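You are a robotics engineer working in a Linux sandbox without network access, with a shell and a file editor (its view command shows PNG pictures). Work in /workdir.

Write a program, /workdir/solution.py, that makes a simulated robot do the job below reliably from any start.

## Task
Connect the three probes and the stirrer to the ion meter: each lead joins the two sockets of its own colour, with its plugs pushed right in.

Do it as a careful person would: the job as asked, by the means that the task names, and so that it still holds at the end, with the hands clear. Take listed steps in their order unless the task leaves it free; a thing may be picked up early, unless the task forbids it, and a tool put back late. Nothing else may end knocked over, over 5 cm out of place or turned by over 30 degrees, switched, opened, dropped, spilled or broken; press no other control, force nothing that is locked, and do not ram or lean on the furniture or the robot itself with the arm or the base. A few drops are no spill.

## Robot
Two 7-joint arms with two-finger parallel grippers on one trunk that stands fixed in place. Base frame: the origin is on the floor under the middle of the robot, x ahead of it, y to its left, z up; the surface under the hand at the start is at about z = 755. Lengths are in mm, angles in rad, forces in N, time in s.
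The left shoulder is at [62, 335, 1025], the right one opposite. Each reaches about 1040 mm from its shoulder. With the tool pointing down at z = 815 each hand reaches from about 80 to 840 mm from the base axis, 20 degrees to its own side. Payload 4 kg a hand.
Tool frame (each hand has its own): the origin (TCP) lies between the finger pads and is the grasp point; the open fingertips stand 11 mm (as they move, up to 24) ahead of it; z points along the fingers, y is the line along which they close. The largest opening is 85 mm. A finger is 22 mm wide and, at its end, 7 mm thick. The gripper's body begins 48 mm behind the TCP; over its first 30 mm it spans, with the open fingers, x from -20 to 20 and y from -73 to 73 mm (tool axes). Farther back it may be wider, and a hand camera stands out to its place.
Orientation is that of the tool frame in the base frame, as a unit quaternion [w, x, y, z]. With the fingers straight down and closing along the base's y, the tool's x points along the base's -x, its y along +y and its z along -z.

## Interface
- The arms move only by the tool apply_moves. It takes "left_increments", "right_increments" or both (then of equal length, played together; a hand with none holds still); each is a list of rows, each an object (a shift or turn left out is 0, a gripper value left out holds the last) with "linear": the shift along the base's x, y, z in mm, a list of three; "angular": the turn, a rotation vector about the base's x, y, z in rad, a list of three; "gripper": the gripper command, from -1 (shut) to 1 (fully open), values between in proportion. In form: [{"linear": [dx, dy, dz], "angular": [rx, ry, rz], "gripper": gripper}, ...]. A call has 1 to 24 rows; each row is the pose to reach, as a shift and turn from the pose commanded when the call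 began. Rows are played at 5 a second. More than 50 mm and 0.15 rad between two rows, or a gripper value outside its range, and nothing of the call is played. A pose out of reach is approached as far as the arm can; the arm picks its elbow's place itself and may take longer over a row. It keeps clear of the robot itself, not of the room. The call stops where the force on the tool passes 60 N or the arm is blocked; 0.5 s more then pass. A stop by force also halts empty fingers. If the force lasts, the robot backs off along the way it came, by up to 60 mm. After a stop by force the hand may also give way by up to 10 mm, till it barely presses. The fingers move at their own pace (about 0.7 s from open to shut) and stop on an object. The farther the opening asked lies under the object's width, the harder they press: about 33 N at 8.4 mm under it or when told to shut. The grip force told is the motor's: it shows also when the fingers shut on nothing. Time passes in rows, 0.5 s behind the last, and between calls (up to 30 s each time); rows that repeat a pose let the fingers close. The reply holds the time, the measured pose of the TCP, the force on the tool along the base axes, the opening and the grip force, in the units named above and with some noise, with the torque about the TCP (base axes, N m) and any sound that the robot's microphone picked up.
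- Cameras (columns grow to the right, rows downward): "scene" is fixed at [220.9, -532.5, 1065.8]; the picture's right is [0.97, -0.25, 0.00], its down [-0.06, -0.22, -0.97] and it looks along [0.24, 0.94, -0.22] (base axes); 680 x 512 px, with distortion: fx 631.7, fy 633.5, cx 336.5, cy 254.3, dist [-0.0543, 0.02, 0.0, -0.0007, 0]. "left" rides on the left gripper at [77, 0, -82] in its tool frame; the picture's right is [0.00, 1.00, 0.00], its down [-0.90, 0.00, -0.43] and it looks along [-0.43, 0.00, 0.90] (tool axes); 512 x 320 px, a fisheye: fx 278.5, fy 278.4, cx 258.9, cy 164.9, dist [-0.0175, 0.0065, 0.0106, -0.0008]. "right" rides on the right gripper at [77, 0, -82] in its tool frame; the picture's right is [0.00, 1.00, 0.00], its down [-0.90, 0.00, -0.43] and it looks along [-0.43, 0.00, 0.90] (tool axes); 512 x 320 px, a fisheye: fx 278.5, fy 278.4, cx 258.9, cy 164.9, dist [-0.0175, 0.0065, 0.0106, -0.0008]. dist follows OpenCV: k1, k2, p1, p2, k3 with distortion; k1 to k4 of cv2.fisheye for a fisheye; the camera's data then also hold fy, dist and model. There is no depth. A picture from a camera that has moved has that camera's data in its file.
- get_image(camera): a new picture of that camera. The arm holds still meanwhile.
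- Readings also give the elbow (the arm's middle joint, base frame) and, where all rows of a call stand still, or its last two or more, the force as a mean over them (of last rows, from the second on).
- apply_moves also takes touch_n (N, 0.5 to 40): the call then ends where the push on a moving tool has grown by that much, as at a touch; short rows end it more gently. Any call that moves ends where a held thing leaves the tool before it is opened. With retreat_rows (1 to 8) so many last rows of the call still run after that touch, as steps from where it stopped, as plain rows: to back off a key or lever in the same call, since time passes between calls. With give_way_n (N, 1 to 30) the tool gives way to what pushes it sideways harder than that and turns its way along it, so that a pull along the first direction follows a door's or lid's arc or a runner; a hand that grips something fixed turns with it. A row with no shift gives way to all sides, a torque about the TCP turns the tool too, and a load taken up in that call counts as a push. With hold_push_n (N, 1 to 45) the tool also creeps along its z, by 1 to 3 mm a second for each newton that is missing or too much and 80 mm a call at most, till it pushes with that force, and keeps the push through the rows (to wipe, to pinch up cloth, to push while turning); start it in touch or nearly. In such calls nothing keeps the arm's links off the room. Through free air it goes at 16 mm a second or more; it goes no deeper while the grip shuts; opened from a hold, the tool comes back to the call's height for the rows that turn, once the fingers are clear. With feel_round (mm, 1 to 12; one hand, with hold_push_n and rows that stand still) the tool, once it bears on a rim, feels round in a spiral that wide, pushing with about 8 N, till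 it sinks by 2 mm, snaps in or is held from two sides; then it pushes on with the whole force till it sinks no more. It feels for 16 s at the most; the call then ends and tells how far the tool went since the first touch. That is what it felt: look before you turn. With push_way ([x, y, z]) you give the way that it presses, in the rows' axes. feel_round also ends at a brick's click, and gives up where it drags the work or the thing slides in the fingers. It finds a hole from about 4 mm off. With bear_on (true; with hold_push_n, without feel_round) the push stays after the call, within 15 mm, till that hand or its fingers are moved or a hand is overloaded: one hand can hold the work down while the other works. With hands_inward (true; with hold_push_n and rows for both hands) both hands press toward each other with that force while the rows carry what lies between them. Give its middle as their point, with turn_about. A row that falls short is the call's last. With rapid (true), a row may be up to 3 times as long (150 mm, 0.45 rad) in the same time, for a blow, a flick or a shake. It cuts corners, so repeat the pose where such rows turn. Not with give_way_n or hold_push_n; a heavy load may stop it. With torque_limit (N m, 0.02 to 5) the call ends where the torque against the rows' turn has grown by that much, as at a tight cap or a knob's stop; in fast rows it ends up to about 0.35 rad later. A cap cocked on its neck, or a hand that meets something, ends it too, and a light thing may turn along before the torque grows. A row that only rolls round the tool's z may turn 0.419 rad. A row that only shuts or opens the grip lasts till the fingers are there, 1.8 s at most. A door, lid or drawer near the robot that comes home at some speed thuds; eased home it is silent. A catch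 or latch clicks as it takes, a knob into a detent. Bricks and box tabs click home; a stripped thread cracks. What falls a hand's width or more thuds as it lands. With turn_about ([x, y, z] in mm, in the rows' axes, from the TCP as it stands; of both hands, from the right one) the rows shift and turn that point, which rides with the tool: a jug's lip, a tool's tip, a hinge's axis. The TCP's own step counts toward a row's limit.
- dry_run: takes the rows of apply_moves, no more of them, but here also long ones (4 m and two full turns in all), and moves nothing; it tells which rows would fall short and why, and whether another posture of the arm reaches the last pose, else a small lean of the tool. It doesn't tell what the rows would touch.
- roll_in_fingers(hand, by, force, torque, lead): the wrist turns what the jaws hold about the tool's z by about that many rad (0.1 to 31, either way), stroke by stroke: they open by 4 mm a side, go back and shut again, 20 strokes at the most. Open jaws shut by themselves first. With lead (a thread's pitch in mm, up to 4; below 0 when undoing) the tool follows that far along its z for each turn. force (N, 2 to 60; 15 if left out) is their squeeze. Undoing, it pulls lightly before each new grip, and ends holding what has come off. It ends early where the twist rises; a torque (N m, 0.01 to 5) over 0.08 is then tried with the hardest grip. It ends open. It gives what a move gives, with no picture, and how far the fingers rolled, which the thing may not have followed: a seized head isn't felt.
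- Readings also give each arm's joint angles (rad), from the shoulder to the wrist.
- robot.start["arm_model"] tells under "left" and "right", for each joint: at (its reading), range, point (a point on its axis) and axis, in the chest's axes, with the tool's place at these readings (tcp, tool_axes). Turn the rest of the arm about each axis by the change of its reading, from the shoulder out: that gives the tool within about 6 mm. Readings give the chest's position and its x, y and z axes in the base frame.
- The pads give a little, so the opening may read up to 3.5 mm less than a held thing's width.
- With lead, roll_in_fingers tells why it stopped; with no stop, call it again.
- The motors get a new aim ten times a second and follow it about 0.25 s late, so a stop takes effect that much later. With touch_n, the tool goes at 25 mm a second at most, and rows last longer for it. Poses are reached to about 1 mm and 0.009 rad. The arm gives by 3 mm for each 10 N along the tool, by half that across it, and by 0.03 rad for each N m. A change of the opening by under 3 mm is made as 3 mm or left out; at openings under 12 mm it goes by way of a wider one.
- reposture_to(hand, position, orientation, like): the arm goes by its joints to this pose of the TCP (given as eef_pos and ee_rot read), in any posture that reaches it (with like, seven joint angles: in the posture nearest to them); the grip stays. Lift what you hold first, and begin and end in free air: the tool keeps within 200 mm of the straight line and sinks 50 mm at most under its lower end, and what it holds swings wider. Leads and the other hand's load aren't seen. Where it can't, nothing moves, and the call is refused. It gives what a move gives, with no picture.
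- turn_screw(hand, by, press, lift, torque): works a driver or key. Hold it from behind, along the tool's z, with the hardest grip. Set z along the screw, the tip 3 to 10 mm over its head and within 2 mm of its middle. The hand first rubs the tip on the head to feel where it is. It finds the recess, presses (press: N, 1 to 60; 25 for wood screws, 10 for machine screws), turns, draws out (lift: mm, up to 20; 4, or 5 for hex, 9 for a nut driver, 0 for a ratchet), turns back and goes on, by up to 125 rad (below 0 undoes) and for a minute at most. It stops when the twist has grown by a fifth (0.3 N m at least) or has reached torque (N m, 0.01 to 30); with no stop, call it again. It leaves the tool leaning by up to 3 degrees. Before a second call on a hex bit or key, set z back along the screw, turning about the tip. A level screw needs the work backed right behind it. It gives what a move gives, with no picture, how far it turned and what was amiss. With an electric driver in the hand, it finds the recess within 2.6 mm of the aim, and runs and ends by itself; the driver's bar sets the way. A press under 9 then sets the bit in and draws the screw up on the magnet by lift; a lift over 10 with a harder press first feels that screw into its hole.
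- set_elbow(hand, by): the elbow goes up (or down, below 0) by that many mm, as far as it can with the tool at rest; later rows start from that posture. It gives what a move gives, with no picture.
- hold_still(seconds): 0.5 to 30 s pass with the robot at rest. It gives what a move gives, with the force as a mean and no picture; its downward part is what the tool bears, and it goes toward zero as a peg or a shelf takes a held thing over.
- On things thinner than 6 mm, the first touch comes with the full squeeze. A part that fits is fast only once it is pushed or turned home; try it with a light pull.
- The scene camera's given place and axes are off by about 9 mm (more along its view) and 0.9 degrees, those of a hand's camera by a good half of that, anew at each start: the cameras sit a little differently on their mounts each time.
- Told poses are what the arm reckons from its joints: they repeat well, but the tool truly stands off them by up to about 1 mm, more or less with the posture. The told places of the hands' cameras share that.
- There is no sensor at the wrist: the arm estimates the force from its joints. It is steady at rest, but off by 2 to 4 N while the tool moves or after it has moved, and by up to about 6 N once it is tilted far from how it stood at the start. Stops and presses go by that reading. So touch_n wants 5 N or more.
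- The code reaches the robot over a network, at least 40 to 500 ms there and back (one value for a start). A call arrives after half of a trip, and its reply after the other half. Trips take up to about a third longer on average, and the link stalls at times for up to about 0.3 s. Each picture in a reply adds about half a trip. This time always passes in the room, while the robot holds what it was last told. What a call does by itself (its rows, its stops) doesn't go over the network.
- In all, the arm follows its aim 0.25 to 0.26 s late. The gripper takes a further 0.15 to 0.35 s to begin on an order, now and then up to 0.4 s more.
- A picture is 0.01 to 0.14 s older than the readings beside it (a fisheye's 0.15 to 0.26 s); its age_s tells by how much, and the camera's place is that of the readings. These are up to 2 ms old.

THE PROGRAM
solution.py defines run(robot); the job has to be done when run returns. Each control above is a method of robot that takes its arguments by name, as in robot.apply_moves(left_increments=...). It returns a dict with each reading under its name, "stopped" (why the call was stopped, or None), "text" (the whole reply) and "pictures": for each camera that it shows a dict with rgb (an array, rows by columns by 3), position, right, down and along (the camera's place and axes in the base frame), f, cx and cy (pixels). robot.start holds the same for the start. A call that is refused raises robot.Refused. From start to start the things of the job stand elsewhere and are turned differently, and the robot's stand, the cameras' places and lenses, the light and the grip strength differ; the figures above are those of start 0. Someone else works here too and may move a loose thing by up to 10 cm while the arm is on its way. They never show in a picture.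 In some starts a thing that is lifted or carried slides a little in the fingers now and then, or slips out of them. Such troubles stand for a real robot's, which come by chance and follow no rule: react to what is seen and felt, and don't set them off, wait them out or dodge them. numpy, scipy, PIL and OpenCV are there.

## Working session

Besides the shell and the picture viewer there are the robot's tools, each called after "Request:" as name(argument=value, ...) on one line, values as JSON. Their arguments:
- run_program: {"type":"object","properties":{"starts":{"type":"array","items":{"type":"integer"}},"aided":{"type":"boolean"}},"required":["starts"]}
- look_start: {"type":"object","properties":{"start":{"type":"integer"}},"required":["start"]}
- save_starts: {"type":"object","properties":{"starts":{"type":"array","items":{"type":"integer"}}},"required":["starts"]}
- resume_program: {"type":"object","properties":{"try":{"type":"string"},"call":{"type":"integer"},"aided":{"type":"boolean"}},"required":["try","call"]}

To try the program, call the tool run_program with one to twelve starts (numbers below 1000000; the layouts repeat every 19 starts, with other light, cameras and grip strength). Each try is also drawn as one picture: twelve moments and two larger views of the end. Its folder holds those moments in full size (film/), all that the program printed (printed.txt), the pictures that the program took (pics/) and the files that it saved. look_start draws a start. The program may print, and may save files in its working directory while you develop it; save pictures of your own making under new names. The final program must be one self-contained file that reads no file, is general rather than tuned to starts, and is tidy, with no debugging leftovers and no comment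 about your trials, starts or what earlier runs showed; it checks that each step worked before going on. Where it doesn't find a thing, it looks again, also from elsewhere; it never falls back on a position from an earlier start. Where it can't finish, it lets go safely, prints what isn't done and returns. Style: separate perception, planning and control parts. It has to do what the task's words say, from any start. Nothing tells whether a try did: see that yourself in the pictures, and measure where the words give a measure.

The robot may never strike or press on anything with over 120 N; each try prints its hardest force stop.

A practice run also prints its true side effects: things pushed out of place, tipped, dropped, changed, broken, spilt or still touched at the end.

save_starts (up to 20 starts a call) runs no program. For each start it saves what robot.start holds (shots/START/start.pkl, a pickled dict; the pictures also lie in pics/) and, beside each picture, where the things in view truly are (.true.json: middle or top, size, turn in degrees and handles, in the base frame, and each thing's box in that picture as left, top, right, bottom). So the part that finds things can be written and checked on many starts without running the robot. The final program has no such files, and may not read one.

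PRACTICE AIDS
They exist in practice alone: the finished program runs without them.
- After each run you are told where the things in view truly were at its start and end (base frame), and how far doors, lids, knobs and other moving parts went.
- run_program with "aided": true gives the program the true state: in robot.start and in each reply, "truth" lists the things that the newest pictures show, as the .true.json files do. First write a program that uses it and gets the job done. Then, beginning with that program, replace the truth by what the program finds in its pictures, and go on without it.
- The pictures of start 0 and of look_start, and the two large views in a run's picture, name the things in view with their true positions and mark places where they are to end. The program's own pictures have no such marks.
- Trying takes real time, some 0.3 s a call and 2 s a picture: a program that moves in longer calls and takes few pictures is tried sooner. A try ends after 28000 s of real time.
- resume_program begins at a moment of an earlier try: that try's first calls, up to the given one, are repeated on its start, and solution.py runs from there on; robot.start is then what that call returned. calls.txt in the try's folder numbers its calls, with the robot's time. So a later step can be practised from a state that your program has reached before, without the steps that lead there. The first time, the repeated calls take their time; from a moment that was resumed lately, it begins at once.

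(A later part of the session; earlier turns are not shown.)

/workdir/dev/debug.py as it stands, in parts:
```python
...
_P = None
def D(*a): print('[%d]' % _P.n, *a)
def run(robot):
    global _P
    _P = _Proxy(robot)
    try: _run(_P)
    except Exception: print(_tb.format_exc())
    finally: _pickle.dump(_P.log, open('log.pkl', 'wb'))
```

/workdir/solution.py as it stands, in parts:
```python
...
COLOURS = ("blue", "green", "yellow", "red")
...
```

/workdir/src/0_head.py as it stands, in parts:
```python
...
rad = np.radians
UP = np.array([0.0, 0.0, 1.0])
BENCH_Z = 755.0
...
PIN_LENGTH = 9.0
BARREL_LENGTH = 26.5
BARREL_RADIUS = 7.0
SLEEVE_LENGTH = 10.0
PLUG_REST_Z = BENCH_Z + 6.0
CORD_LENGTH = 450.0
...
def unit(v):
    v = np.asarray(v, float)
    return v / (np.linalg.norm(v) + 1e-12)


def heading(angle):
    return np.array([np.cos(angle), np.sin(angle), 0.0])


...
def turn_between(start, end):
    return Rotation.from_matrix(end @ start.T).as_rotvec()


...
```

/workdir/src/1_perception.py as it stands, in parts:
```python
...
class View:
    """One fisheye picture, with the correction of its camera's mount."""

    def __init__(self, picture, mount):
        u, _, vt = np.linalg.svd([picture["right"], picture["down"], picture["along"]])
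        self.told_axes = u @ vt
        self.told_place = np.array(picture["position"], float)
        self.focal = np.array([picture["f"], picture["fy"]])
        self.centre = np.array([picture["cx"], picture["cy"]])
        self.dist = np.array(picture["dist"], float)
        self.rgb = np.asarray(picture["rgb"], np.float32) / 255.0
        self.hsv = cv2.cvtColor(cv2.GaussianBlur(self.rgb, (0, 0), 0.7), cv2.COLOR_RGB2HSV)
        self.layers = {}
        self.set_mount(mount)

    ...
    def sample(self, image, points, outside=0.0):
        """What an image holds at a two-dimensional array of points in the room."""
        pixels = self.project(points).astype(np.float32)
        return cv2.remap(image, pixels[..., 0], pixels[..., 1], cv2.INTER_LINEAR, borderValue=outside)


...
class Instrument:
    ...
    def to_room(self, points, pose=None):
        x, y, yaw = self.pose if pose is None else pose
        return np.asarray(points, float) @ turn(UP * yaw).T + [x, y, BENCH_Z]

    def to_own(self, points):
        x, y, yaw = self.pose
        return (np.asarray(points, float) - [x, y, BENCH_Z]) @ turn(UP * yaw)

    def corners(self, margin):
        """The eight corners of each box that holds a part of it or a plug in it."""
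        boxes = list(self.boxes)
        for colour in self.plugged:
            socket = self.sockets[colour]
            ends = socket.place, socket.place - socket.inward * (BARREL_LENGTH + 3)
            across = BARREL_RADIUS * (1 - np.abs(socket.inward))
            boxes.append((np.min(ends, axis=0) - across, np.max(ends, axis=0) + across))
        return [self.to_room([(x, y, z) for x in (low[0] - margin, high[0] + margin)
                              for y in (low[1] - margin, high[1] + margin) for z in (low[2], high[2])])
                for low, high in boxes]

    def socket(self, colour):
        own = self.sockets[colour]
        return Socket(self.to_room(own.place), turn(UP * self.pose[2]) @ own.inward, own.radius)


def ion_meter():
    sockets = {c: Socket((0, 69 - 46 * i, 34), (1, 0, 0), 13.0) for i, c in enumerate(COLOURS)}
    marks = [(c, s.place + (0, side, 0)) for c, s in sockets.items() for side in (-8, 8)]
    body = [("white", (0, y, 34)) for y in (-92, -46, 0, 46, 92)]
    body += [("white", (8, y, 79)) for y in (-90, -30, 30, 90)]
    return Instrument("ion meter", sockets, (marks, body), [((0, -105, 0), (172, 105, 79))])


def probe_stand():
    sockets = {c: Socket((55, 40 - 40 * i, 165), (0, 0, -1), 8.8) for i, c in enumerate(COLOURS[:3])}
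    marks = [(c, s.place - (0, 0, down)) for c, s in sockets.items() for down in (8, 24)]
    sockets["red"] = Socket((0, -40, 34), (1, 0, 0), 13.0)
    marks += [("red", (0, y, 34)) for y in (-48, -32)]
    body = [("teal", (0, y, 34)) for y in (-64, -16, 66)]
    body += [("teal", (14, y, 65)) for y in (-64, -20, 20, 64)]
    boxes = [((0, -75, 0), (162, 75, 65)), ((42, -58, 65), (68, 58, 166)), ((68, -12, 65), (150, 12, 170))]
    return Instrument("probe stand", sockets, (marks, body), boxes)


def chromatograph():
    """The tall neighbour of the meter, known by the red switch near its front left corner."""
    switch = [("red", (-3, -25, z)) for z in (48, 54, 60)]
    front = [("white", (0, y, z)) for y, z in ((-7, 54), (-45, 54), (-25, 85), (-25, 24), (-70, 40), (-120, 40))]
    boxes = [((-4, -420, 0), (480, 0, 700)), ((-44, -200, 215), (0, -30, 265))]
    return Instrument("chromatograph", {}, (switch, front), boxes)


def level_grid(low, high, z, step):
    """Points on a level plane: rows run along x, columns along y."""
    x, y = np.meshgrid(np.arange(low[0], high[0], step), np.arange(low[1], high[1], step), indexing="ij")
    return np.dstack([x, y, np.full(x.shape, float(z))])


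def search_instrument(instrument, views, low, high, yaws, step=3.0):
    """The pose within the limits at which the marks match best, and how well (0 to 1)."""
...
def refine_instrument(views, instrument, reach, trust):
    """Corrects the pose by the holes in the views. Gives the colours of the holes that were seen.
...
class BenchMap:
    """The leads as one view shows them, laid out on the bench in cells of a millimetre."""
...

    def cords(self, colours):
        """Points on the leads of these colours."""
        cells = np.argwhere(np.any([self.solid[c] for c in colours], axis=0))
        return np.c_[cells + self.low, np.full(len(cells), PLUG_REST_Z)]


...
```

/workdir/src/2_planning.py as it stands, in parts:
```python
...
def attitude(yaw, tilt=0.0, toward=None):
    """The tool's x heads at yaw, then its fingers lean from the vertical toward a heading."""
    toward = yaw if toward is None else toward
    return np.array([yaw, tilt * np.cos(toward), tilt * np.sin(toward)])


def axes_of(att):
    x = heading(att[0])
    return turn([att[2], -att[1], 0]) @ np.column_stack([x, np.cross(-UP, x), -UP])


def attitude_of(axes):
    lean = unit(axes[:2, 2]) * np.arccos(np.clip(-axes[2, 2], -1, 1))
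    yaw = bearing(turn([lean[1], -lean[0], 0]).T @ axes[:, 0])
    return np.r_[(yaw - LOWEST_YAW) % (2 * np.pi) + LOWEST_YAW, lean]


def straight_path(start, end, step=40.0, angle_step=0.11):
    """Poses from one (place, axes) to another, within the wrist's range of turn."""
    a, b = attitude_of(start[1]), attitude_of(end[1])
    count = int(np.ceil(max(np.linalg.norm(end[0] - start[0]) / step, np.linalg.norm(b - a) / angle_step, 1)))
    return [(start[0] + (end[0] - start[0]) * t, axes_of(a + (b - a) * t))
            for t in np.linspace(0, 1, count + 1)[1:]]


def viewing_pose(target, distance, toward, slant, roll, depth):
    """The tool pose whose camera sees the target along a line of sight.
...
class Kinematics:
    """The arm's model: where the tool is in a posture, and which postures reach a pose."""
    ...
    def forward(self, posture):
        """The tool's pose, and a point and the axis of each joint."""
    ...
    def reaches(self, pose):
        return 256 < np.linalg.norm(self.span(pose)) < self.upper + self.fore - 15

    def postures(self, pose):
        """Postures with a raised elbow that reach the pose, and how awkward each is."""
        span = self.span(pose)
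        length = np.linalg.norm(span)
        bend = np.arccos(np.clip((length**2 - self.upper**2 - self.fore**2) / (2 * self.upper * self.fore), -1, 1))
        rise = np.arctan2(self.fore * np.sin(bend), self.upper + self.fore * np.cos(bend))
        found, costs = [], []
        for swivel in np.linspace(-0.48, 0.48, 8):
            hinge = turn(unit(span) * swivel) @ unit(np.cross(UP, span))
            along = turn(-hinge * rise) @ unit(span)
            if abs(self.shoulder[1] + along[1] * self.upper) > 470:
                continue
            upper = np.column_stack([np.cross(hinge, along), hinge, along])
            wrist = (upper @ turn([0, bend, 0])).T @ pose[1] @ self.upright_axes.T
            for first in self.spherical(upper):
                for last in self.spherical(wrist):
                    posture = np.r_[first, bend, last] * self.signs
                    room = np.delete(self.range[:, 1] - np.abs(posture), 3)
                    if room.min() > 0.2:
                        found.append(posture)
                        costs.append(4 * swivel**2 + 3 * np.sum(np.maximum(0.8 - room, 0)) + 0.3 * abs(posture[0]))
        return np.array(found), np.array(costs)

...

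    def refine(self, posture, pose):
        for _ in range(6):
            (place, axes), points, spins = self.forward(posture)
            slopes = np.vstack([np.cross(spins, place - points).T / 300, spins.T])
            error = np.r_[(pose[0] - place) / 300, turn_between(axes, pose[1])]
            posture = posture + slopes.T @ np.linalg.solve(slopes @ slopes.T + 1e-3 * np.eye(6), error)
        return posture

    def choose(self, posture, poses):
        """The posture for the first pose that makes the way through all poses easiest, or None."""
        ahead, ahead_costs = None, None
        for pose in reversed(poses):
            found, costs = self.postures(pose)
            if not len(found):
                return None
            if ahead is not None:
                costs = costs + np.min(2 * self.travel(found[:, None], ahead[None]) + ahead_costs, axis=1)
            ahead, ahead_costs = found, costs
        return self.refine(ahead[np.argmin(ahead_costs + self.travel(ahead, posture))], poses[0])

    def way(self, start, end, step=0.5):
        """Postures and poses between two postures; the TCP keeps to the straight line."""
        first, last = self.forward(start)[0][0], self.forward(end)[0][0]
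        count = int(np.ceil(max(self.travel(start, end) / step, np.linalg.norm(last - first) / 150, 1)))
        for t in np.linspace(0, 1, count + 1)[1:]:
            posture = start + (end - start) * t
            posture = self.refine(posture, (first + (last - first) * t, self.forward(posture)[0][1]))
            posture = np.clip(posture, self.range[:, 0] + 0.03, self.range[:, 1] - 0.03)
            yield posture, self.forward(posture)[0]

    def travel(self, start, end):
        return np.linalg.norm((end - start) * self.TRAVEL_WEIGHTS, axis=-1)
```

```bash
cd /workdir
cat >> src/1_perception.py <<'EOF'
def measure_held(view, colour, face, axis, across):
    """Where a held barrel is: its face's lead along the axis, its offset across and its width.

    Counted from the place given for its face. Gives None if no barrel is there.
    """
    step = 0.25
    along, side = np.arange(-22, 14, step), np.arange(-14, 14 + step / 2, step)
    chroma = view.sample(view.chroma(colour), face + along[:, None, None] * axis + side[:, None] * across)
    level = np.percentile(chroma[:, np.abs(side) < 5], 80)
    solid = np.clip(chroma / max(level, 0.1) * 3 - 1, 0, 1)
    rows = np.flatnonzero(solid[:, np.abs(side) < 5].mean(axis=1) > 0.5)
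    if len(rows) * step < 5:
        return None
    gaps = np.flatnonzero(np.diff(rows) * step > 2)
    front = rows[gaps[0]] if len(gaps) else rows[-1]
    band = solid[max(front - 24, 0):max(front - 6, 1)].mean(axis=0)
    edges = side[np.flatnonzero(band > 0.5)[[0, -1]]] if band.max() > 0.5 else np.zeros(2)
    return along[front], edges.mean(), edges[1] - edges[0] + step


EOF
python - <<'EOF'
p='src/2_planning.py'; s=open(p).read()
old=s[s.index("    def refine(self"):s.index("    def choose(self")]
new='''    def refine(self, posture, pose):
        for _ in range(8):
            (place, axes), points, spins = self.forward(posture)
            slopes = np.vstack([np.cross(spins, place - points).T / 300, spins.T])
            error = np.r_[(pose[0] - place) / 300, turn_between(axes, pose[1])]
            change = slopes.T @ np.linalg.solve(slopes @ slopes.T + 1e-3 * np.eye(6), error)
            posture = posture + change * min(1.0, 0.15 / (np.abs(change).max() + 1e-9))
        return posture

'''
s=s.replace(old,new)
old=s[s.index("    def way(self"):s.index("    def travel(self")]
new='''    def way(self, start, end, straight, detour):
        """Postures from one to another, or None if they leave the joints' range.

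        The TCP keeps to the straight line or to the joints' own arc, and swings out by the detour.
        """
        first, last = self.forward(start)[0][0], self.forward(end)[0][0]
        length = np.linalg.norm(last - first) + 2 * np.linalg.norm(detour)
        count = int(np.ceil(max(self.travel(start, end) / 0.6, length / 170, 1 + np.any(detour))))
        postures = [start]
        for t in np.linspace(0, 1, count + 1)[1:-1]:
            posture = start + (end - start) * t
            place, axes = self.forward(posture)[0]
            place = (first + (last - first) * t if straight else place) + np.sin(np.pi * t) ** 0.5 * np.array(detour)
            span = self.span((place, axes))
            place = place + unit(span) * max(262 - np.linalg.norm(span), 0)
            postures.append(self.refine(posture, (place, axes)))
            if np.any(np.abs(postures[-1] - self.range.mean(axis=1)) > np.ptp(self.range, axis=1) / 2 - 0.02):
                return None
        return postures + [end]

'''
s=s.replace(old,new)
s=s.replace('''        found, costs = [], []
        for swivel in np.linspace(-0.48, 0.48, 8):''','''        found, costs = [], []
        for swivel in np.linspace(-0.48, 0.48, 8) if self.reaches(pose) else ():''')
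s+='''def hand_outline():
    """Points on the hand and its wrist in the tool frame, with the fingers 22 mm apart."""
    def box(low, high):
        ticks = [np.linspace(a, b, int((b - a) / 12) + 2) for a, b in zip(low, high)]
        return np.stack(np.meshgrid(*ticks), axis=-1).reshape(-1, 3)

    points = [box((-11, -19, -12), (11, 19, 24)), box((38, -22, -118), (99, 22, -84)),
              box((46, -45, -167), (81, 45, -146)), box((-56, -22, -122), (-25, 22, -85))]
    for z in range(-88, -12, 8):
        half_x, half_y = np.interp(z, (-25, -12), (20, 11)), np.interp(z, (-58, -12), (68, 24))
        points.append(box((-half_x, -half_y, z), (half_x, half_y, z)))
    for z in range(-350, -95, 18):
        points.append([heading(a) * (40 if z > -150 else 48) + UP * z for a in rad(np.arange(0, 360, 30))])
    return np.unique(np.vstack(points), axis=0)


HAND = hand_outline()


class Room:
    """What is known of the things on the bench, and how near a hand comes to them."""

    def __init__(self):
        self.meter, self.stand, self.neighbour = ion_meter(), probe_stand(), chromatograph()
        self.front, self.left = 0.0, 600.0

    @property
    def instruments(self):
        return [thing for thing in (self.meter, self.stand, self.neighbour) if thing.pose is not None]

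    def clearance(self, pose, opening=22.0):
        spread = np.where(HAND[:, 2] > -50, np.sign(HAND[:, 1]) * (opening - 22) / 2, 0)
        points = pose[0] + (HAND + np.outer(spread, [0, 1, 0])) @ pose[1].T
        nearest = self.left - points[:, 1].max()
        for instrument in self.instruments:
            own = instrument.to_own(points)
            for low, high in instrument.all_boxes(stub=BARREL_LENGTH + SLEEVE_LENGTH + 25):
                outside = np.maximum(low - own, own - high)
                distance = np.linalg.norm(np.maximum(outside, 0), axis=1) + np.minimum(outside.max(axis=1), 0)
                nearest = min(nearest, distance.min())
        return nearest

    def anchor(self, colour):
        """Where a lead's cord leaves the plug that is already in, or None."""
        for instrument in (self.meter, self.stand):
            if colour in instrument.plugged:
                socket = instrument.socket(colour)
                return socket.place - socket.inward * (BARREL_LENGTH + SLEEVE_LENGTH)
        return None


DETOURS = [(0, 0, 0), (0, 0, 50), (-50, 0, 50), (0, 0, 110), (-70, 0, 110), (0, -70, 70), (0, 70, 70),
           (60, 0, 90), (0, 0, 190), (-90, 0, 190)]


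def safe_ways(kinematics, room, start, end, anchor=None):
    """The ways between two postures that keep the hand clear and a held cord slack, best first."""
    ends = [kinematics.forward(posture)[0] for posture in (start, end)]
    margin = min(25.0, *(room.clearance(pose) - 3 for pose in ends))
    floor = min(BENCH_Z + 110, *(pose[0][2] - 12 for pose in ends))
    tether = np.inf if anchor is None else max(CORD_LENGTH - 50, *(np.linalg.norm(p - anchor) + 5 for p, _ in ends))

    def fine(posture):
        pose, points, _ = kinematics.forward(posture)
        return (pose[0][2] > floor and room.clearance(pose) > margin and pose[0][0] > 180
                and points[3, 2] > 1230 and abs(points[3, 1]) < 520
                and (anchor is None or np.linalg.norm(pose[0] - anchor) < tether))

    for detour in DETOURS:
        for straight in (True, False):
            way = kinematics.way(start, end, straight, detour)
            if way and all(fine(a + (b - a) * t) for a, b in zip(way, way[1:]) for t in (0.2, 0.4, 0.6, 0.8, 0.99)):
                yield way[1:]


FINGER_CORNER = np.array([-11.0, 0.0, 24.0])
GRIP_TILT = rad(25)
GRIP_BACK = 23.0


class Hold:
    """How a plug that was taken from the bench sits in the tool frame, its pin to the camera's side."""

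    def __init__(self, tilt=GRIP_TILT, back=GRIP_BACK):
        self.tilt = tilt
        self.axis = np.array([np.cos(tilt), 0.0, np.sin(tilt)])
        self.top = np.array([np.sin(tilt), 0.0, -np.cos(tilt)])
        self.face = FINGER_CORNER + self.axis * back + self.top * (PLUG_REST_Z - BENCH_Z)

    def pose(self, face, axes):
        """The tool pose that puts the barrel's face at that place."""
        return face - axes @ self.face, axes

    def lying(self, face, yaw):
        return self.pose(face, axes_of(attitude(yaw, self.tilt)))

    def before(self, socket, axes, gap, shift=0.0):
        """The tool pose with the pin's tip that far in front of a socket."""
        return self.pose(socket.place - socket.inward * (PIN_LENGTH + gap) + shift, axes)


def shifted(pose, shift):
    return pose[0] + shift, pose[1]


def insertion_axes(kinematics, room, instrument, colour, hold):
    """How to hold the tool at a socket, or None if the arm can't get there."""
    socket, facing = instrument.socket(colour), instrument.pose[2]
    if socket.inward[2] > -0.5:
        choices = [axes_of(attitude(facing, hold.tilt))]
    else:
        liked = np.clip(rad(-25), facing - rad(25), facing)
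        turns = sorted(liked + rad(np.arange(-40, 70, 5)), key=lambda toward: abs(toward - liked))
        choices = [axes_of(attitude(toward + np.pi, np.pi / 2 - hold.tilt, toward)) for toward in turns]
    for axes in choices:
        poses = [hold.before(socket, axes, gap) for gap in (36, 0, -PIN_LENGTH)]
        if all(len(kinematics.postures(pose)[0]) for pose in poses) and (
                len(choices) == 1 or min(room.clearance(pose) for pose in poses) > 0.5):
            return axes
    return None


class Grasp:
    """A way to take a plug. The fingers may meet it askew, and then turn it as they shut."""

    def __init__(self, plug, tilt, skew, offset=0.0):
        self.plug, self.tilt, self.skew, self.offset = plug, tilt, skew, offset
        self.opening = 22.0 + 36 * abs(np.tan(skew))
        self.yaw = plug.yaw + skew
        self.hold = Hold(tilt, GRIP_BACK if tilt == GRIP_TILT else BARREL_LENGTH / 2 + 2)
        centre = plug.place + np.cross(UP, heading(self.yaw)) * offset
        self.pose = self.hold.lying(centre + heading(self.yaw) * BARREL_LENGTH / 2, self.yaw)

    def crowding(self, points):
        """How many square millimetres of other leads the fingertips would land on or sweep."""
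        corner = self.pose[0] + self.pose[1] @ FINGER_CORNER
        along, across = (points - corner) @ heading(self.yaw), (points - corner) @ self.pose[1][:, 1]
        return int(np.sum((along > -3) & (along < 4.5 / np.tan(self.tilt) + 1) & (np.abs(across) < self.opening / 2 + 7)))


def choose_grasp(kinematics, room, plug, other_leads):
    """The best grasp of a plug and its cost, or (None, inf)."""
    best, lowest = None, np.inf
    near = other_leads[np.linalg.norm(other_leads - plug.place, axis=1) < 60]
    for tilt in rad([25, 38, 50, 12]):
        for skew in rad([0, 10, -10, 20, -20, 32, -32, 44, -44]):
            for offset in (0.0, 2.5, -2.5):
                grasp = Grasp(plug, tilt, skew, offset)
                cost = 3 * (tilt != GRIP_TILT) + 6 * abs(skew) + 0.1 * abs(offset) + min(grasp.crowding(near) / 3, 12)
                above = shifted(grasp.pose, UP * 50)
                if cost < lowest and kinematics.reaches(grasp.pose) and kinematics.reaches(above):
                    clear = min(room.clearance(pose, grasp.opening) for pose in (grasp.pose, above))
                    cost += max(12 - clear, 0) * 0.8
                    if clear > 5 and cost < lowest:
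                        best, lowest = grasp, cost
    return best, lowest


def free_place(kinematics, room, hold, near, yaw, colour, other_leads):
    """A pose to lay a held plug down where it can be taken again with ease, or None."""
    anchor = room.anchor(colour)
    best, lowest = None, np.inf
    for shift in level_grid((-180, -180), (181, 181), 0, 15.0).reshape(-1, 3):
        face = np.r_[near[:2], PLUG_REST_Z] + shift
        cost = np.linalg.norm(shift) + 0.5 * max(shift @ heading(yaw), 0)
        if cost > lowest or face[0] < room.front + 20:
            continue
        if anchor is not None and np.linalg.norm(face - anchor) > CORD_LENGTH - 30:
            continue
        if len(other_leads):
            cost += 8 * max(30 - np.linalg.norm(other_leads - (face - heading(yaw) * 16), axis=1).min(), 0)
        poses = [hold.lying(face, yaw)] + [Hold().lying(face + UP * up, yaw) for up in (0, 50)]
        if cost < lowest and all(np.linalg.norm(kinematics.span(pose)) > 275 and kinematics.reaches(pose)
                                 and room.clearance(pose) > 25 for pose in poses):
            best, lowest = poses[0], cost
    return best


'''
open(p,'w').write(s)

p='src/1_perception.py'; s=open(p).read()
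old=s[s.index("    def corners(self"):s.index("    def socket(self")]
new='''    def all_boxes(self, stub):
        """Its own boxes, and one of that length for each plug in it."""
        boxes = list(self.boxes)
        for colour in self.plugged:
            socket = self.sockets[colour]
            ends = socket.place, socket.place - socket.inward * stub
            across = BARREL_RADIUS * (1 - np.abs(socket.inward))
            boxes.append((np.min(ends, axis=0) - across, np.max(ends, axis=0) + across))
        return boxes

    def corners(self, margin):
        return [self.to_room([(x, y, z) for x in (low[0] - margin, high[0] + margin)
                              for y in (low[1] - margin, high[1] + margin) for z in (low[2], high[2])])
                for low, high in self.all_boxes(stub=BARREL_LENGTH)]

'''
s=s.replace(old,new); s=s.replace("((42, -58, 65), (68, 58, 166))","((43, -56, 65), (67, 56, 165))"); open(p,'w').write(s)
EOF
cat > src/3_control.py <<'EOF'
# ======================================================================
# Control
# ======================================================================

class Setback(Exception):
    """A step did not work; the job looks again and goes on."""


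class Arm:
    """One arm with its gripper and its camera."""

    def __init__(self, robot, side, readings, room):
        self.robot, self.side, self.readings, self.room = robot, side, readings, room
        self.kinematics = Kinematics(robot.start, side)
        self.mount = np.zeros(6)

    def reading(self, name):
        return self.readings[f"{self.side}_{name}"]

    @property
    def place(self):
        return np.array(self.reading("eef_pos"), float)

    @property
    def axes(self):
        w, x, y, z = self.reading("ee_rot")
        return Rotation.from_quat([x, y, z, w]).as_matrix()

    @property
    def pose(self):
        return self.place, self.axes

    @property
    def force(self):
        return np.array(self.reading("contact_force"), float)

    def can_reach(self, pose):
        return len(self.kinematics.postures(pose)[0]) > 0

    def play(self, poses, opening=None, **options):
        """Runs through up to 24 poses, counted from where the tool is. Gives the reply."""
        place, axes = self.pose
        rows = [{"linear": (p - place).tolist(), "angular": turn_between(axes, a).tolist()} for p, a in poses]
        if opening is not None:
            rows[0]["gripper"] = float(np.clip(opening / 42.5 - 1, -1, 1))
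        reply = self.robot.apply_moves(**{f"{self.side}_increments": rows}, **options)
        self.readings.update(reply)
        return reply

    def go(self, pose, opening=None, step=25.0, rest=0, **options):
        """A short move in a straight line."""
        path = straight_path(self.pose, pose, step)
        reply = self.play(path + path[-1:] * rest, opening, **options)
        if reply["stopped"] and not options:
            raise Setback(f"the {self.side} hand was stopped: {reply['stopped']}")
        return reply

    def settle(self, pose):
        """Goes to a pose in free air and takes out what error is left."""
        for _ in range(4):
            self.go(pose, rest=1)
            if np.linalg.norm(self.place - pose[0]) < 0.4:
                return
        if np.linalg.norm(self.place - pose[0]) > 2.0:
            raise Setback(f"the {self.side} hand falls short of its aim")

    def grip(self, opening):
        """Sets the fingers and gives the opening that they come to."""
        self.play([self.pose] * 3, opening)
        for _ in range(3):
            before = self.reading("opening")
            self.play([self.pose])
            if abs(self.reading("opening") - before) < 0.4:
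                break
        return self.reading("opening")

    def travel(self, pose, onward=(), anchor=None):
        """A long move by the joints, to the posture that suits the poses that are to follow."""
        for _ in range(3):
            posture = np.array(self.reading("joint angles"))
            goal = self.kinematics.choose(posture, [pose, *onward])
            way = None if goal is None else next(safe_ways(self.kinematics, self.room, posture, goal, anchor), None)
            if way is None:
                break
            if all(self.hop(self.kinematics.forward(like)[0], like) for like in way[:-1]) and self.hop(pose, goal):
                return
        raise Setback(f"the {self.side} arm finds no way to {np.round(pose[0])}")

    def hop(self, pose, like):
        x, y, z, w = Rotation.from_matrix(pose[1]).as_quat().tolist()
        try:
            reply = self.robot.reposture_to(hand=self.side, position=pose[0].tolist(), orientation=[w, x, y, z],
                                            like=like.tolist())
        except self.robot.Refused:
            reply = self.go(pose)
        self.readings.update(reply)
        if reply["stopped"]:
            raise Setback(f"the {self.side} arm was stopped: {reply['stopped']}")
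        return np.linalg.norm(self.place - pose[0]) < 5

    def look(self):
        return View(self.robot.get_image(camera=self.side)["pictures"][self.side], self.mount)

    def look_from(self, pose, opening=None):
        self.travel(pose)
        self.play([self.pose] * (1 if opening is None else 4), opening)
        return self.look()


EOF
```

```text
(no output)
```

```bash
cd /workdir; sed -i 's/^GRIP_BACK = 23.0/GRIP_BACK = 24.5/' src/2_planning.py; cat > src/4_task.py <<'EOF'
# ======================================================================
# The job
# ======================================================================

def tool_pose(place, yaw, tilt=0.0, toward=0.0):
    return np.array(place, float), axes_of(attitude(rad(yaw), rad(tilt), rad(toward)))


PARKED = {"left": tool_pose((370, 440, 1090), 90), "right": tool_pose((320, -200, 1090), 150)}
OVERVIEWS = {
    "left": [tool_pose((420, 330, 1080), 140, 25), tool_pose((480, 400, 1090), 140, 35, -10),
             tool_pose((460, 230, 1090), 130, 30), tool_pose((370, 380, 1080), 140, 5)],
    "right": [tool_pose((370, 0, 1070), 180, 22), tool_pose((380, 70, 1060), 180, 38),
              tool_pose((350, -100, 1080), 180, 35), tool_pose((340, 20, 1080), 180, 5)],
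}

# Target in the instrument's frame, distance, and in degrees: bearing, slant, roll and depth.
CALIBRATION_VIEWS = {
    "probe stand": [((25, -20, 100), 270, 0, 42, 135, 20), ((0, -40, 34), 190, -10, 40, 155, 25),
                    ((55, 0, 165), 150, -20, 30, 165, 25), ((55, 0, 165), 200, 0, 12, 80, 5),
                    ((55, 0, 165), 160, 0, 10, 0, 12), ((55, 0, 165), 220, 0, 22, -50, 8),
                    ((0, -40, 34), 170, 0, 20, 0, 3)],
    "ion meter": [((0, 0, 34), 250, 5, 48, 175, 20), ((0, 0, 34), 165, 10, 35, 170, 26),
                  ((0, 0, 34), 230, 25, 42, 115, 5), ((0, 0, 34), 240, 15, 35, 55, 8),
                  ((0, 0, 34), 160, 0, 21, 0, 4), ((0, 0, 34), 220, 0, 25, -50, 8)],
}

SEARCH = [(0, 0), (0, 2), (0, -2), (2, 0), (-2, 0), (0, 4), (0, -4), (2, 2), (-2, -2), (-2, 2), (2, -2), (0, 6), (0, -6)]


class Job:
    def __init__(self, robot):
        self.room = Room()
        readings = dict(robot.start)
        self.left = Arm(robot, "left", readings, self.room)
        self.right = Arm(robot, "right", readings, self.room)

    # ---- finding things

    def find(self, arm, wanted):
        """Looks from one place after another until the instruments are found. Gives the views."""
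        views, missing = [], list(wanted)
        for pose in OVERVIEWS[arm.side]:
            views.append(arm.look_from(pose, opening=0))
            for instrument in list(missing):
                if instrument.sockets:
                    limits = (380, -250), (850, 600), rad(np.arange(-60, 61, 3))
                else:
                    limits = (380, -350), (800, 100), [0.0]
                place, match = search_instrument(instrument, views[-1:], *limits)
                D(arm.side, instrument.name, place[:2], round(np.degrees(place[2])), round(match, 2))
                if match > 0.7:
                    instrument.pose = place
                    missing.remove(instrument)
            if not missing:
                return views
        raise Setback(f"the {missing[0].name} is not to be seen")

    def calibrate(self, arm, instrument):
        views = []
        for target, distance, toward, *angles in CALIBRATION_VIEWS[instrument.name]:
            pose = viewing_pose(instrument.to_room(target), distance, instrument.pose[2] + rad(toward), *rad(angles))
            if arm.can_reach(pose) and self.room.clearance(pose) > 25:
                try:
                    views.append(arm.look_from(pose))
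                except Setback as setback:
                    D(setback)
                    continue
        mount = calibrate(views, instrument)
        if mount is None:
            raise Setback(f"the {arm.side} camera could not be checked on the {instrument.name}")
        arm.mount = mount
        D(arm.side, len(views), 'views, mount', mount[:3], np.degrees(mount[3:]), instrument.pose[:2], round(np.degrees(instrument.pose[2]), 1))

    def survey(self):
        room = self.room
        self.find(self.right, [room.meter, room.neighbour])
        self.right.travel(PARKED["right"])
        self.find(self.left, [room.stand])
        room.front, room.left = room.neighbour.pose[0] - 200, room.neighbour.pose[1] + 755
        self.calibrate(self.left, room.stand)
        self.left.travel(PARKED["left"])
        self.calibrate(self.right, room.meter)

    def vantages(self, arm):
        room = self.room
        x = max(room.neighbour.pose[0] - 130, 345)
        if arm is self.right:
            yaw, ys = -np.pi / 2, room.neighbour.pose[1] + np.array([50, 190, -60, 320])
        else:
            yaw, ys = np.pi / 2, room.neighbour.pose[1] + np.array([560, 420, 640, 280])
        for y in ys:
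            pose = viewing_pose(np.array([x, y, PLUG_REST_Z]), 310, yaw, 0, 0, rad(12))
            if arm.can_reach(pose):
                yield pose

    def next_plug(self, arm, colours):
        """Looks over the bench for the loose plug that is best to take next."""
        room = self.room
        for pose in self.vantages(arm):
            bench = BenchMap(arm.look_from(pose, opening=70), room.instruments)
            choices = []
            for rank, colour in enumerate(colours):
                plugs = sorted(bench.plugs(colour), key=lambda plug: plug.place[1])
                if plugs and (room.anchor(colour) is not None or plugs[0].place[1] < room.meter.pose[1] + 160):
                    grasp, cost = choose_grasp(arm.kinematics, room, plugs[0], bench.cords_but(colour))
                    D('  ', colour, plugs[0].place, round(np.degrees(plugs[0].yaw)), 'cost %.1f' % cost)
                    if grasp is not None:
                        choices.append((cost + 0.7 * rank, grasp))
            if choices:
                return min(choices, key=lambda choice: choice[0])[1], bench
        raise Setback(f"no plug to take for {', '.join(colours)}")

    # ---- handling a plug

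    def touch_bench(self, arm, pose):
        """Lowers the hand onto the bench at a pose. Gives how far above the pose it stopped."""
        arm.settle(shifted(pose, UP * 16))
        arm.go(shifted(pose, -UP * 7), step=4.0, touch_n=5)
        return arm.place[2] - pose[0][2]

    def pick(self, arm, grasp, onward):
        colour = grasp.plug.colour
        hover = shifted(grasp.pose, UP * 70 - heading(grasp.yaw) * 15)
        if not arm.can_reach(hover):
            hover = shifted(grasp.pose, UP * 50)
        arm.travel(hover, onward=[grasp.pose, *onward])
        arm.grip(46)
        bench = BenchMap(arm.look(), self.room.instruments)
        plugs = [plug for plug in bench.plugs(colour) if np.linalg.norm(plug.place - grasp.plug.place) < 20]
        if not plugs:
            raise Setback(f"the {colour} plug is no longer where it was")
        grasp, cost = choose_grasp(arm.kinematics, self.room, plugs[0], bench.cords_but(colour))
        if grasp is None:
            raise Setback(f"there is no room to take the {colour} plug")
        D('pick', colour, plugs[0].place, round(np.degrees(plugs[0].yaw)), 'tilt/skew/off', np.degrees([grasp.tilt, grasp.skew]), grasp.offset, 'cost %.1f' % cost, T(colour, plugs[0].place))
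        arm.go(shifted(grasp.pose, UP * 30), opening=grasp.opening, rest=2)
        height = self.touch_bench(arm, grasp.pose)
        touched = arm.place
        arm.play([shifted(arm.pose, UP * 0.5)])
        opening = arm.grip(0)
        hold = grasp.hold
        hold.face = hold.face + hold.top * (touched[2] - arm.place[2])
        D('   height %.1f' % height, 'slide', touched - grasp.pose[0], 'opening', opening, 'grip', arm.reading('gripper_force'), 'F', arm.force, arm.place - touched)
        if opening < 9:
            arm.go(shifted(arm.pose, UP * 50), opening=grasp.opening)
            raise Setback(f"the fingers missed the {colour} plug")
        hold.true = grasp.tilt == GRIP_TILT and abs(height) < 2.5 and opening < 13.5
        arm.go(shifted(arm.pose, UP * 55), step=15)
        return hold

    def check_hold(self, arm, view, colour, hold):
        """Corrects the hold by what the camera shows."""
        place, axes = view.tool_pose
        seen = measure_held(view, colour, place + axes @ hold.face, axes @ hold.axis, axes[:, 1])
        if seen is None or arm.reading("opening") < 9:
            raise Setback(f"the {colour} plug has left the fingers")
        lead, offset, width = seen
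        hold.face = hold.face + hold.axis * lead + [0, offset, 0]
        back = (hold.face - FINGER_CORNER) @ hold.axis
        D('   held: back %.1f side %.1f width %.2f opening' % (back, hold.face[1], width), arm.reading('opening'), TH(colour, arm, hold))
        hold.true = hold.true and 21 < back < 31

    def lay_down(self, arm, colour, hold, bench):
        yaw = attitude_of(arm.axes)[0]
        pose = free_place(arm.kinematics, self.room, hold, arm.place, yaw, colour, bench.cords_but(colour))
        if pose is None:
            raise Setback(f"there is no free place for the {colour} plug")
        D('lay down at', pose[0])
        arm.travel(shifted(pose, UP * 45), anchor=self.room.anchor(colour))
        self.touch_bench(arm, pose)
        arm.grip(30)
        arm.go(shifted(arm.pose, UP * 70))

    def aim(self, arm, instrument, colour, hold):
        """Brings the held plug before its socket and looks at both. Gives the tool's axes there."""
        room = self.room
        for stage, (gap, reach, trust) in enumerate([(55, 25, 10.0), (35, 6, 1.5)]):
            axes = insertion_axes(arm.kinematics, room, instrument, colour, hold) if stage == 0 else axes
            if axes is None:
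                raise Setback(f"the {colour} socket of the {instrument.name} is out of reach")
            socket = instrument.socket(colour)
            pose = hold.before(socket, axes, gap)
            if stage == 0:
                pose = shifted(pose, UP * 55 * (1 + socket.inward[2]))
                if not arm.can_reach(pose):
                    pose = shifted(pose, socket.inward * 20)
                arm.travel(pose, onward=[hold.before(socket, axes, 0)], anchor=room.anchor(colour))
                arm.play([arm.pose])
            else:
                arm.go(pose, rest=2)
            view = arm.look()
            self.check_hold(arm, view, colour, hold)
            before = socket.place
            seen = refine_instrument([view], instrument, reach, trust if socket.inward[2] > -0.5 else 1.0)
            D('   saw', sorted(seen), 'moved', instrument.socket(colour).place - before, 'yaw %.1f' % np.degrees(instrument.pose[2]), np.round(arm.reading('joint angles'), 1))
        if colour not in seen:
            D('   NOT SEEN')
        return axes

    def insert(self, arm, instrument, colour, hold, axes):
        socket = instrument.socket(colour)
        inward, across = socket.inward, axes[:, 1]
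        upward = np.cross(inward, across)

        def depth():
            return (arm.place + arm.axes @ hold.face - socket.place) @ inward + PIN_LENGTH

        for a, b in SEARCH:
            shift = across * a + upward * b
            arm.settle(hold.before(socket, axes, 4, shift))
            reply = arm.go(hold.before(socket, axes, -11, shift), step=3.0, touch_n=7)
            D('   feel', a, b, 'depth %.1f' % depth(), 'F %.1f' % (arm.force @ inward), bool(reply['stopped']), heard(reply), TH(colour, arm, hold))
            if depth() > 3.0:
                break
        else:
            arm.go(hold.before(socket, axes, 35))
            raise Setback(f"the {colour} plug does not find its socket")
        for force in (14, 18, 22, 26, 30, 35, 40):
            reply = arm.play([arm.pose] * 9, hold_push_n=force, push_way=inward.tolist())
            D('   push', force, 'depth %.1f' % depth(), 'F', arm.force @ np.array([inward, across, upward]).T, heard(reply), TH(colour, arm, hold))
            if "snap" in heard(reply):
                instrument.plugged.add(colour)
                break
            if depth() > 20:
                break
        for _ in range(3):
            push = -arm.force @ inward
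            if push < 7:
                break
            arm.play([shifted(arm.pose, -inward * 0.35 * (push - 3))] * 2)
        D('   eased: depth %.1f' % depth(), 'F', arm.force @ np.array([inward, across, upward]).T)
        arm.grip(28)
        arm.go(shifted(arm.pose, -axes[:, 2] * 60))
        arm.look()
        D('   after', T(colour, socket.place, socket))

    def connect(self, arm, instrument, colours):
        """Takes one of the loose plugs of these colours and puts it in its socket."""
        grasp, bench = self.next_plug(arm, colours)
        colour = grasp.plug.colour
        axes = insertion_axes(arm.kinematics, self.room, instrument, colour, Hold())
        onward = [] if axes is None else [Hold().before(instrument.socket(colour), axes, 0)]
        hold = self.pick(arm, grasp, onward)
        self.check_hold(arm, arm.look(), colour, hold)
        if not hold.true:
            self.lay_down(arm, colour, hold, bench)
            return
        axes = self.aim(arm, instrument, colour, hold)
        self.insert(arm, instrument, colour, hold, axes)

    def run(self):
        room = self.room
        self.survey()
        for arm, instrument, order in ((self.right, room.meter, COLOURS), (self.left, room.stand, COLOURS[::-1])):
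            for _ in range(9):
                colours = [colour for colour in order if colour not in instrument.plugged]
                if not colours:
                    break
                try:
                    self.connect(arm, instrument, colours if instrument is room.meter else colours[:1])
                except Setback as setback:
                    D('SETBACK', setback)
                    if arm.reading("opening") < 14:
                        raise
            arm.travel(PARKED[arm.side])
        D('DONE', room.meter.plugged, room.stand.plugged)


def run(robot):
    Job(robot).run()
EOF
python - <<'EOF'
p='/workdir/src/1_perception.py'; s=open(p).read()
s=s.replace('''    def cords(self, colours):
        """Points on the leads of these colours."""
        cells = np.argwhere(np.any([self.solid[c] for c in colours], axis=0))''','''    def cords_but(self, colour):
        """Points on the leads of the other colours."""
        cells = np.argwhere(np.any([self.solid[c] for c in COLOURS if c != colour], axis=0))''')
s=s.replace("def __init__(self, picture, mount):\n","def __init__(self, picture, mount, tool_pose=None):\n        self.tool_pose = tool_pose\n")
open(p,'w').write(s)
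p='/workdir/src/3_control.py'; s=open(p).read()
s=s.replace('["pictures"][self.side], self.mount)','["pictures"][self.side], self.mount, self.pose)')
s=s.replace('''class Arm:''','''def heard(reply):
    return " ".join(line for line in reply["text"].splitlines() if "heard" in line)


class Arm:''')
open(p,'w').write(s)
p='/workdir/dev/debug.py'; s=open(p).read()
s=s.replace("def run(robot):",'''def _truth():
    for name, kw, rep in _P.log[::-1]:
        if 'truth' in rep: return rep['truth']
    return []
def T(colour, place, socket=None):
    c = [t for t in _truth() if t['name'] == colour + ' lead plug']
    if not c: return ''
    t = min(c, key=lambda t: np.linalg.norm(t['centre'] - place))
    if socket is not None: return f"T depth {(t['centre'] - place) @ socket.inward + 23:.1f} {t['centre'] - place} tilt {t.get('tilt')}"
    return f"T {t['centre']} {t['yaw']} {t.get('tilt')}"
def TH(colour, arm, hold):
    c = [t for t in _truth() if t['name'] == colour + ' lead plug']
    if not c: return ''
    p = arm.place + arm.axes @ (hold.face - 14 * hold.axis); t = min(c, key=lambda t: np.linalg.norm(t['centre'] - p))
    e = arm.axes.T @ (t['centre'] - p)
    return f"T(ax,side,top) {np.array([e @ hold.axis, e[1], e @ hold.top])} tilt {t.get('tilt')}"
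def run(robot):''')
open(p,'w').write(s)
EOF
cat > build.sh <<'EOF'
#!/bin/bash
# build.sh [extra dev files]: development build with the logging wrapper
cd /workdir; cat src/[0-4]_*.py "$@" dev/debug.py > solution.py
EOF
./build.sh; python -m pyflakes solution.py 2>&1 | head
```

```text
python3.13: No module named pyflakes
```

Request:
run_program(starts=[3], aided=true)

```text
start 3: the program ran to its end; ended at 176 s after 84 calls; force stops 0; side effects: im blue lead a is still touched; picture: runs/013_start3/film.png
truly, at the start (base frame, mm): yellow lead middle [355.0, 147.0, 758.0]; yellow lead plug middle [365.0, -94.0, 761.0], turned 2.0 degrees; yellow lead plug middle [348.0, 389.0, 761.0], turned 2.0 degrees; blue lead middle [377.0, 254.0, 758.0]; blue lead plug middle [378.0, 12.0, 761.0], turned 0.0 degrees; blue lead plug middle [380.0, 495.0, 761.0], turned 0.0 degrees; red lead middle [442.0, 233.0, 758.0]; red lead plug middle [452.0, -9.0, 761.0], turned 2.0 degrees; red lead plug middle [437.0, 474.0, 761.0], turned 2.0 degrees; green lead middle [485.0, 152.0, 758.0]; green lead plug middle [466.0, -89.0, 761.0], turned -5.0 degrees; green lead plug middle [508.0, 392.0, 761.0], turned -5.0 degrees; autosampler drawer middle [603.0, -202.0, 959.0], slid to 0.0 (shut 0.0, open 150.0); liquid chromatograph power switch middle [525.0, -110.0, 809.0], turned to 24.0 degrees (shut 0.0, open 24.0); liquid chromatograph pump key middle [526.0, -170.0, 838.0], slid to -0.0 (shut 0.0, open 3.0); liquid chromatograph prime key middle [526.0, -220.0, 838.0], slid to -0.0 (shut 0.0, open 3.0)
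truly, at the end (base frame, mm): yellow lead middle [355.0, 147.0, 758.0]; yellow lead plug middle [365.0, -94.0, 761.0], turned 2.0 degrees; yellow lead plug middle [348.0, 389.0, 761.0], turned 2.0 degrees; blue lead middle [378.0, 249.0, 773.0]; blue lead plug middle [380.0, 12.0, 816.0], turned 156.0 degrees; blue lead plug middle [380.0, 489.0, 761.0], turned 1.0 degrees; red lead middle [442.0, 233.0, 758.0]; red lead plug middle [452.0, -9.0, 761.0], turned 2.0 degrees; red lead plug middle [437.0, 474.0, 761.0], turned 2.0 degrees; green lead middle [485.0, 152.0, 758.0]; green lead plug middle [466.0, -89.0, 761.0], turned -5.0 degrees; green lead plug middle [508.0, 392.0, 761.0], turned -5.0 degrees; liquid chromatograph power switch middle [525.0, -110.0, 809.0], turned to 24.0 degrees (shut 0.0, open 24.0); liquid chromatograph pump key middle [526.0, -170.0, 838.0], slid to -0.0 (shut 0.0, open 3.0); liquid chromatograph prime key middle [526.0, -220.0, 838.0], slid to -0.0 (shut 0.0, open 3.0); ion meter middle [666.0, 66.0, 794.0], turned -113.0 degrees
truly, parts that move: autosampler drawer slides from 0 (shut) to 150 (open) mm: 0 at the start, 0 to 0 on the way, 0 at the end; liquid chromatograph power switch turns from 0 (shut) to 24 (open) degrees: 24 at the start, 24 to 24 on the way, 24 at the end; liquid chromatograph pump key slides from 0 (shut) to 3 (open) mm: -0 at the start, -0 to -0 on the way, -0 at the end; liquid chromatograph prime key slides from 0 (shut) to 3 (open) mm: -0 at the start, -0 to -0 on the way, -0 at the end; liquid chromatograph stop key slides from 0 (shut) to 3 (open) mm: -0 at the start, -0 to -0 on the way, -0 at the end; liquid chromatograph inject key slides from 0 (shut) to 3 (open) mm: -0 at the start, -0 to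 -0 on the way, -0 at the end
```

```bash
cd /workdir && cat runs/013_start3/debug.txt | tail -60 && wc -l src/*.py dev/debug.py && cat build.sh
```

```text
[4] right ion meter [590.  98.] -24 0.95
[4] right chromatograph [530. -83.] 0 1.0
[13] left probe stand [581. 305.] 0 0.98
[45] left 7 views, mount [-1.  -4.4 -5.6] [-0.1  0.6 -0.1] [579.6 310.4] -0.4
[65] the right arm finds no way to [526. 181. 887.]
[65] right 4 views, mount [  0.8  -1.1 -10.1] [-0.1 -0.3 -0.1] [586.7  98.5] -23.0
[69]    blue [377.8  11.2 761. ] -92 cost 0.2
[69]    green [465.3 -90.8 761. ] -95 cost 4.0
[69]    yellow [364.3 -95.7 761. ] -87 cost 0.0
[69]    red [451.8  -9.4 761. ] -89 cost 0.2
[73] pick blue [377.5  11.9 761. ] -89 tilt/skew/off [25.  0.] 2.5 cost 0.2 T [378.0, 12.0, 761.0] 0.0 90
[82]    height -0.3 slide [ 0.7 -0.3 -0.3] opening 12.0 grip 25.8 F [ 0.9 -0.4 -1.7] [-0.4  0.2  0.3]
[84]    held: back 24.5 side -0.1 width 13.50 opening 12.0 T(ax,side,top) [ 0.6 -0.   0.1] tilt 90
[84] SETBACK the right arm finds no way to [532. 197. 865.]
Traceback (most recent call last):
  File "solution.py", line 1159, in run
    try: _run(_P)
         ~~~~^^^^
  File "solution.py", line 1110, in run
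    Job(robot).run()
    ~~~~~~~~~~~~~~^^
  File "solution.py", line 1100, in run
    self.connect(arm, instrument, colours if instrument is room.meter else colours[:1])
    ~~~~~~~~~~~~^^^^^^^^^^^^^^^^^^^^^^^^^^^^^^^^^^^^^^^^^^^^^^^^^^^^^^^^^^^^^^^^^^^^^^^
  File "solution.py", line 1088, in connect
    axes = self.aim(arm, instrument, colour, hold)
  File "solution.py", line 1027, in aim
    arm.travel(pose, onward=[hold.before(socket, axes, 0)], anchor=room.anchor(colour))
    ~~~~~~~~~~^^^^^^^^^^^^^^^^^^^^^^^^^^^^^^^^^^^^^^^^^^^^^^^^^^^^^^^^^^^^^^^^^^^^^^^^^
  File "solution.py", line 817, in travel
    raise Setback(f"the {self.side} arm finds no way to {np.round(pose[0])}")
<run_path>.Setback: the right arm finds no way to [532. 197. 865.]

   51 src/0_head.py
  346 src/1_perception.py
  329 src/2_planning.py
  113 src/3_control.py
  271 src/4_task.py
   51 dev/debug.py
 1161 total
#!/bin/bash
# build.sh [extra dev files]: development build with the logging wrapper
cd /workdir; cat src/[0-4]_*.py "$@" dev/debug.py > solution.py
```

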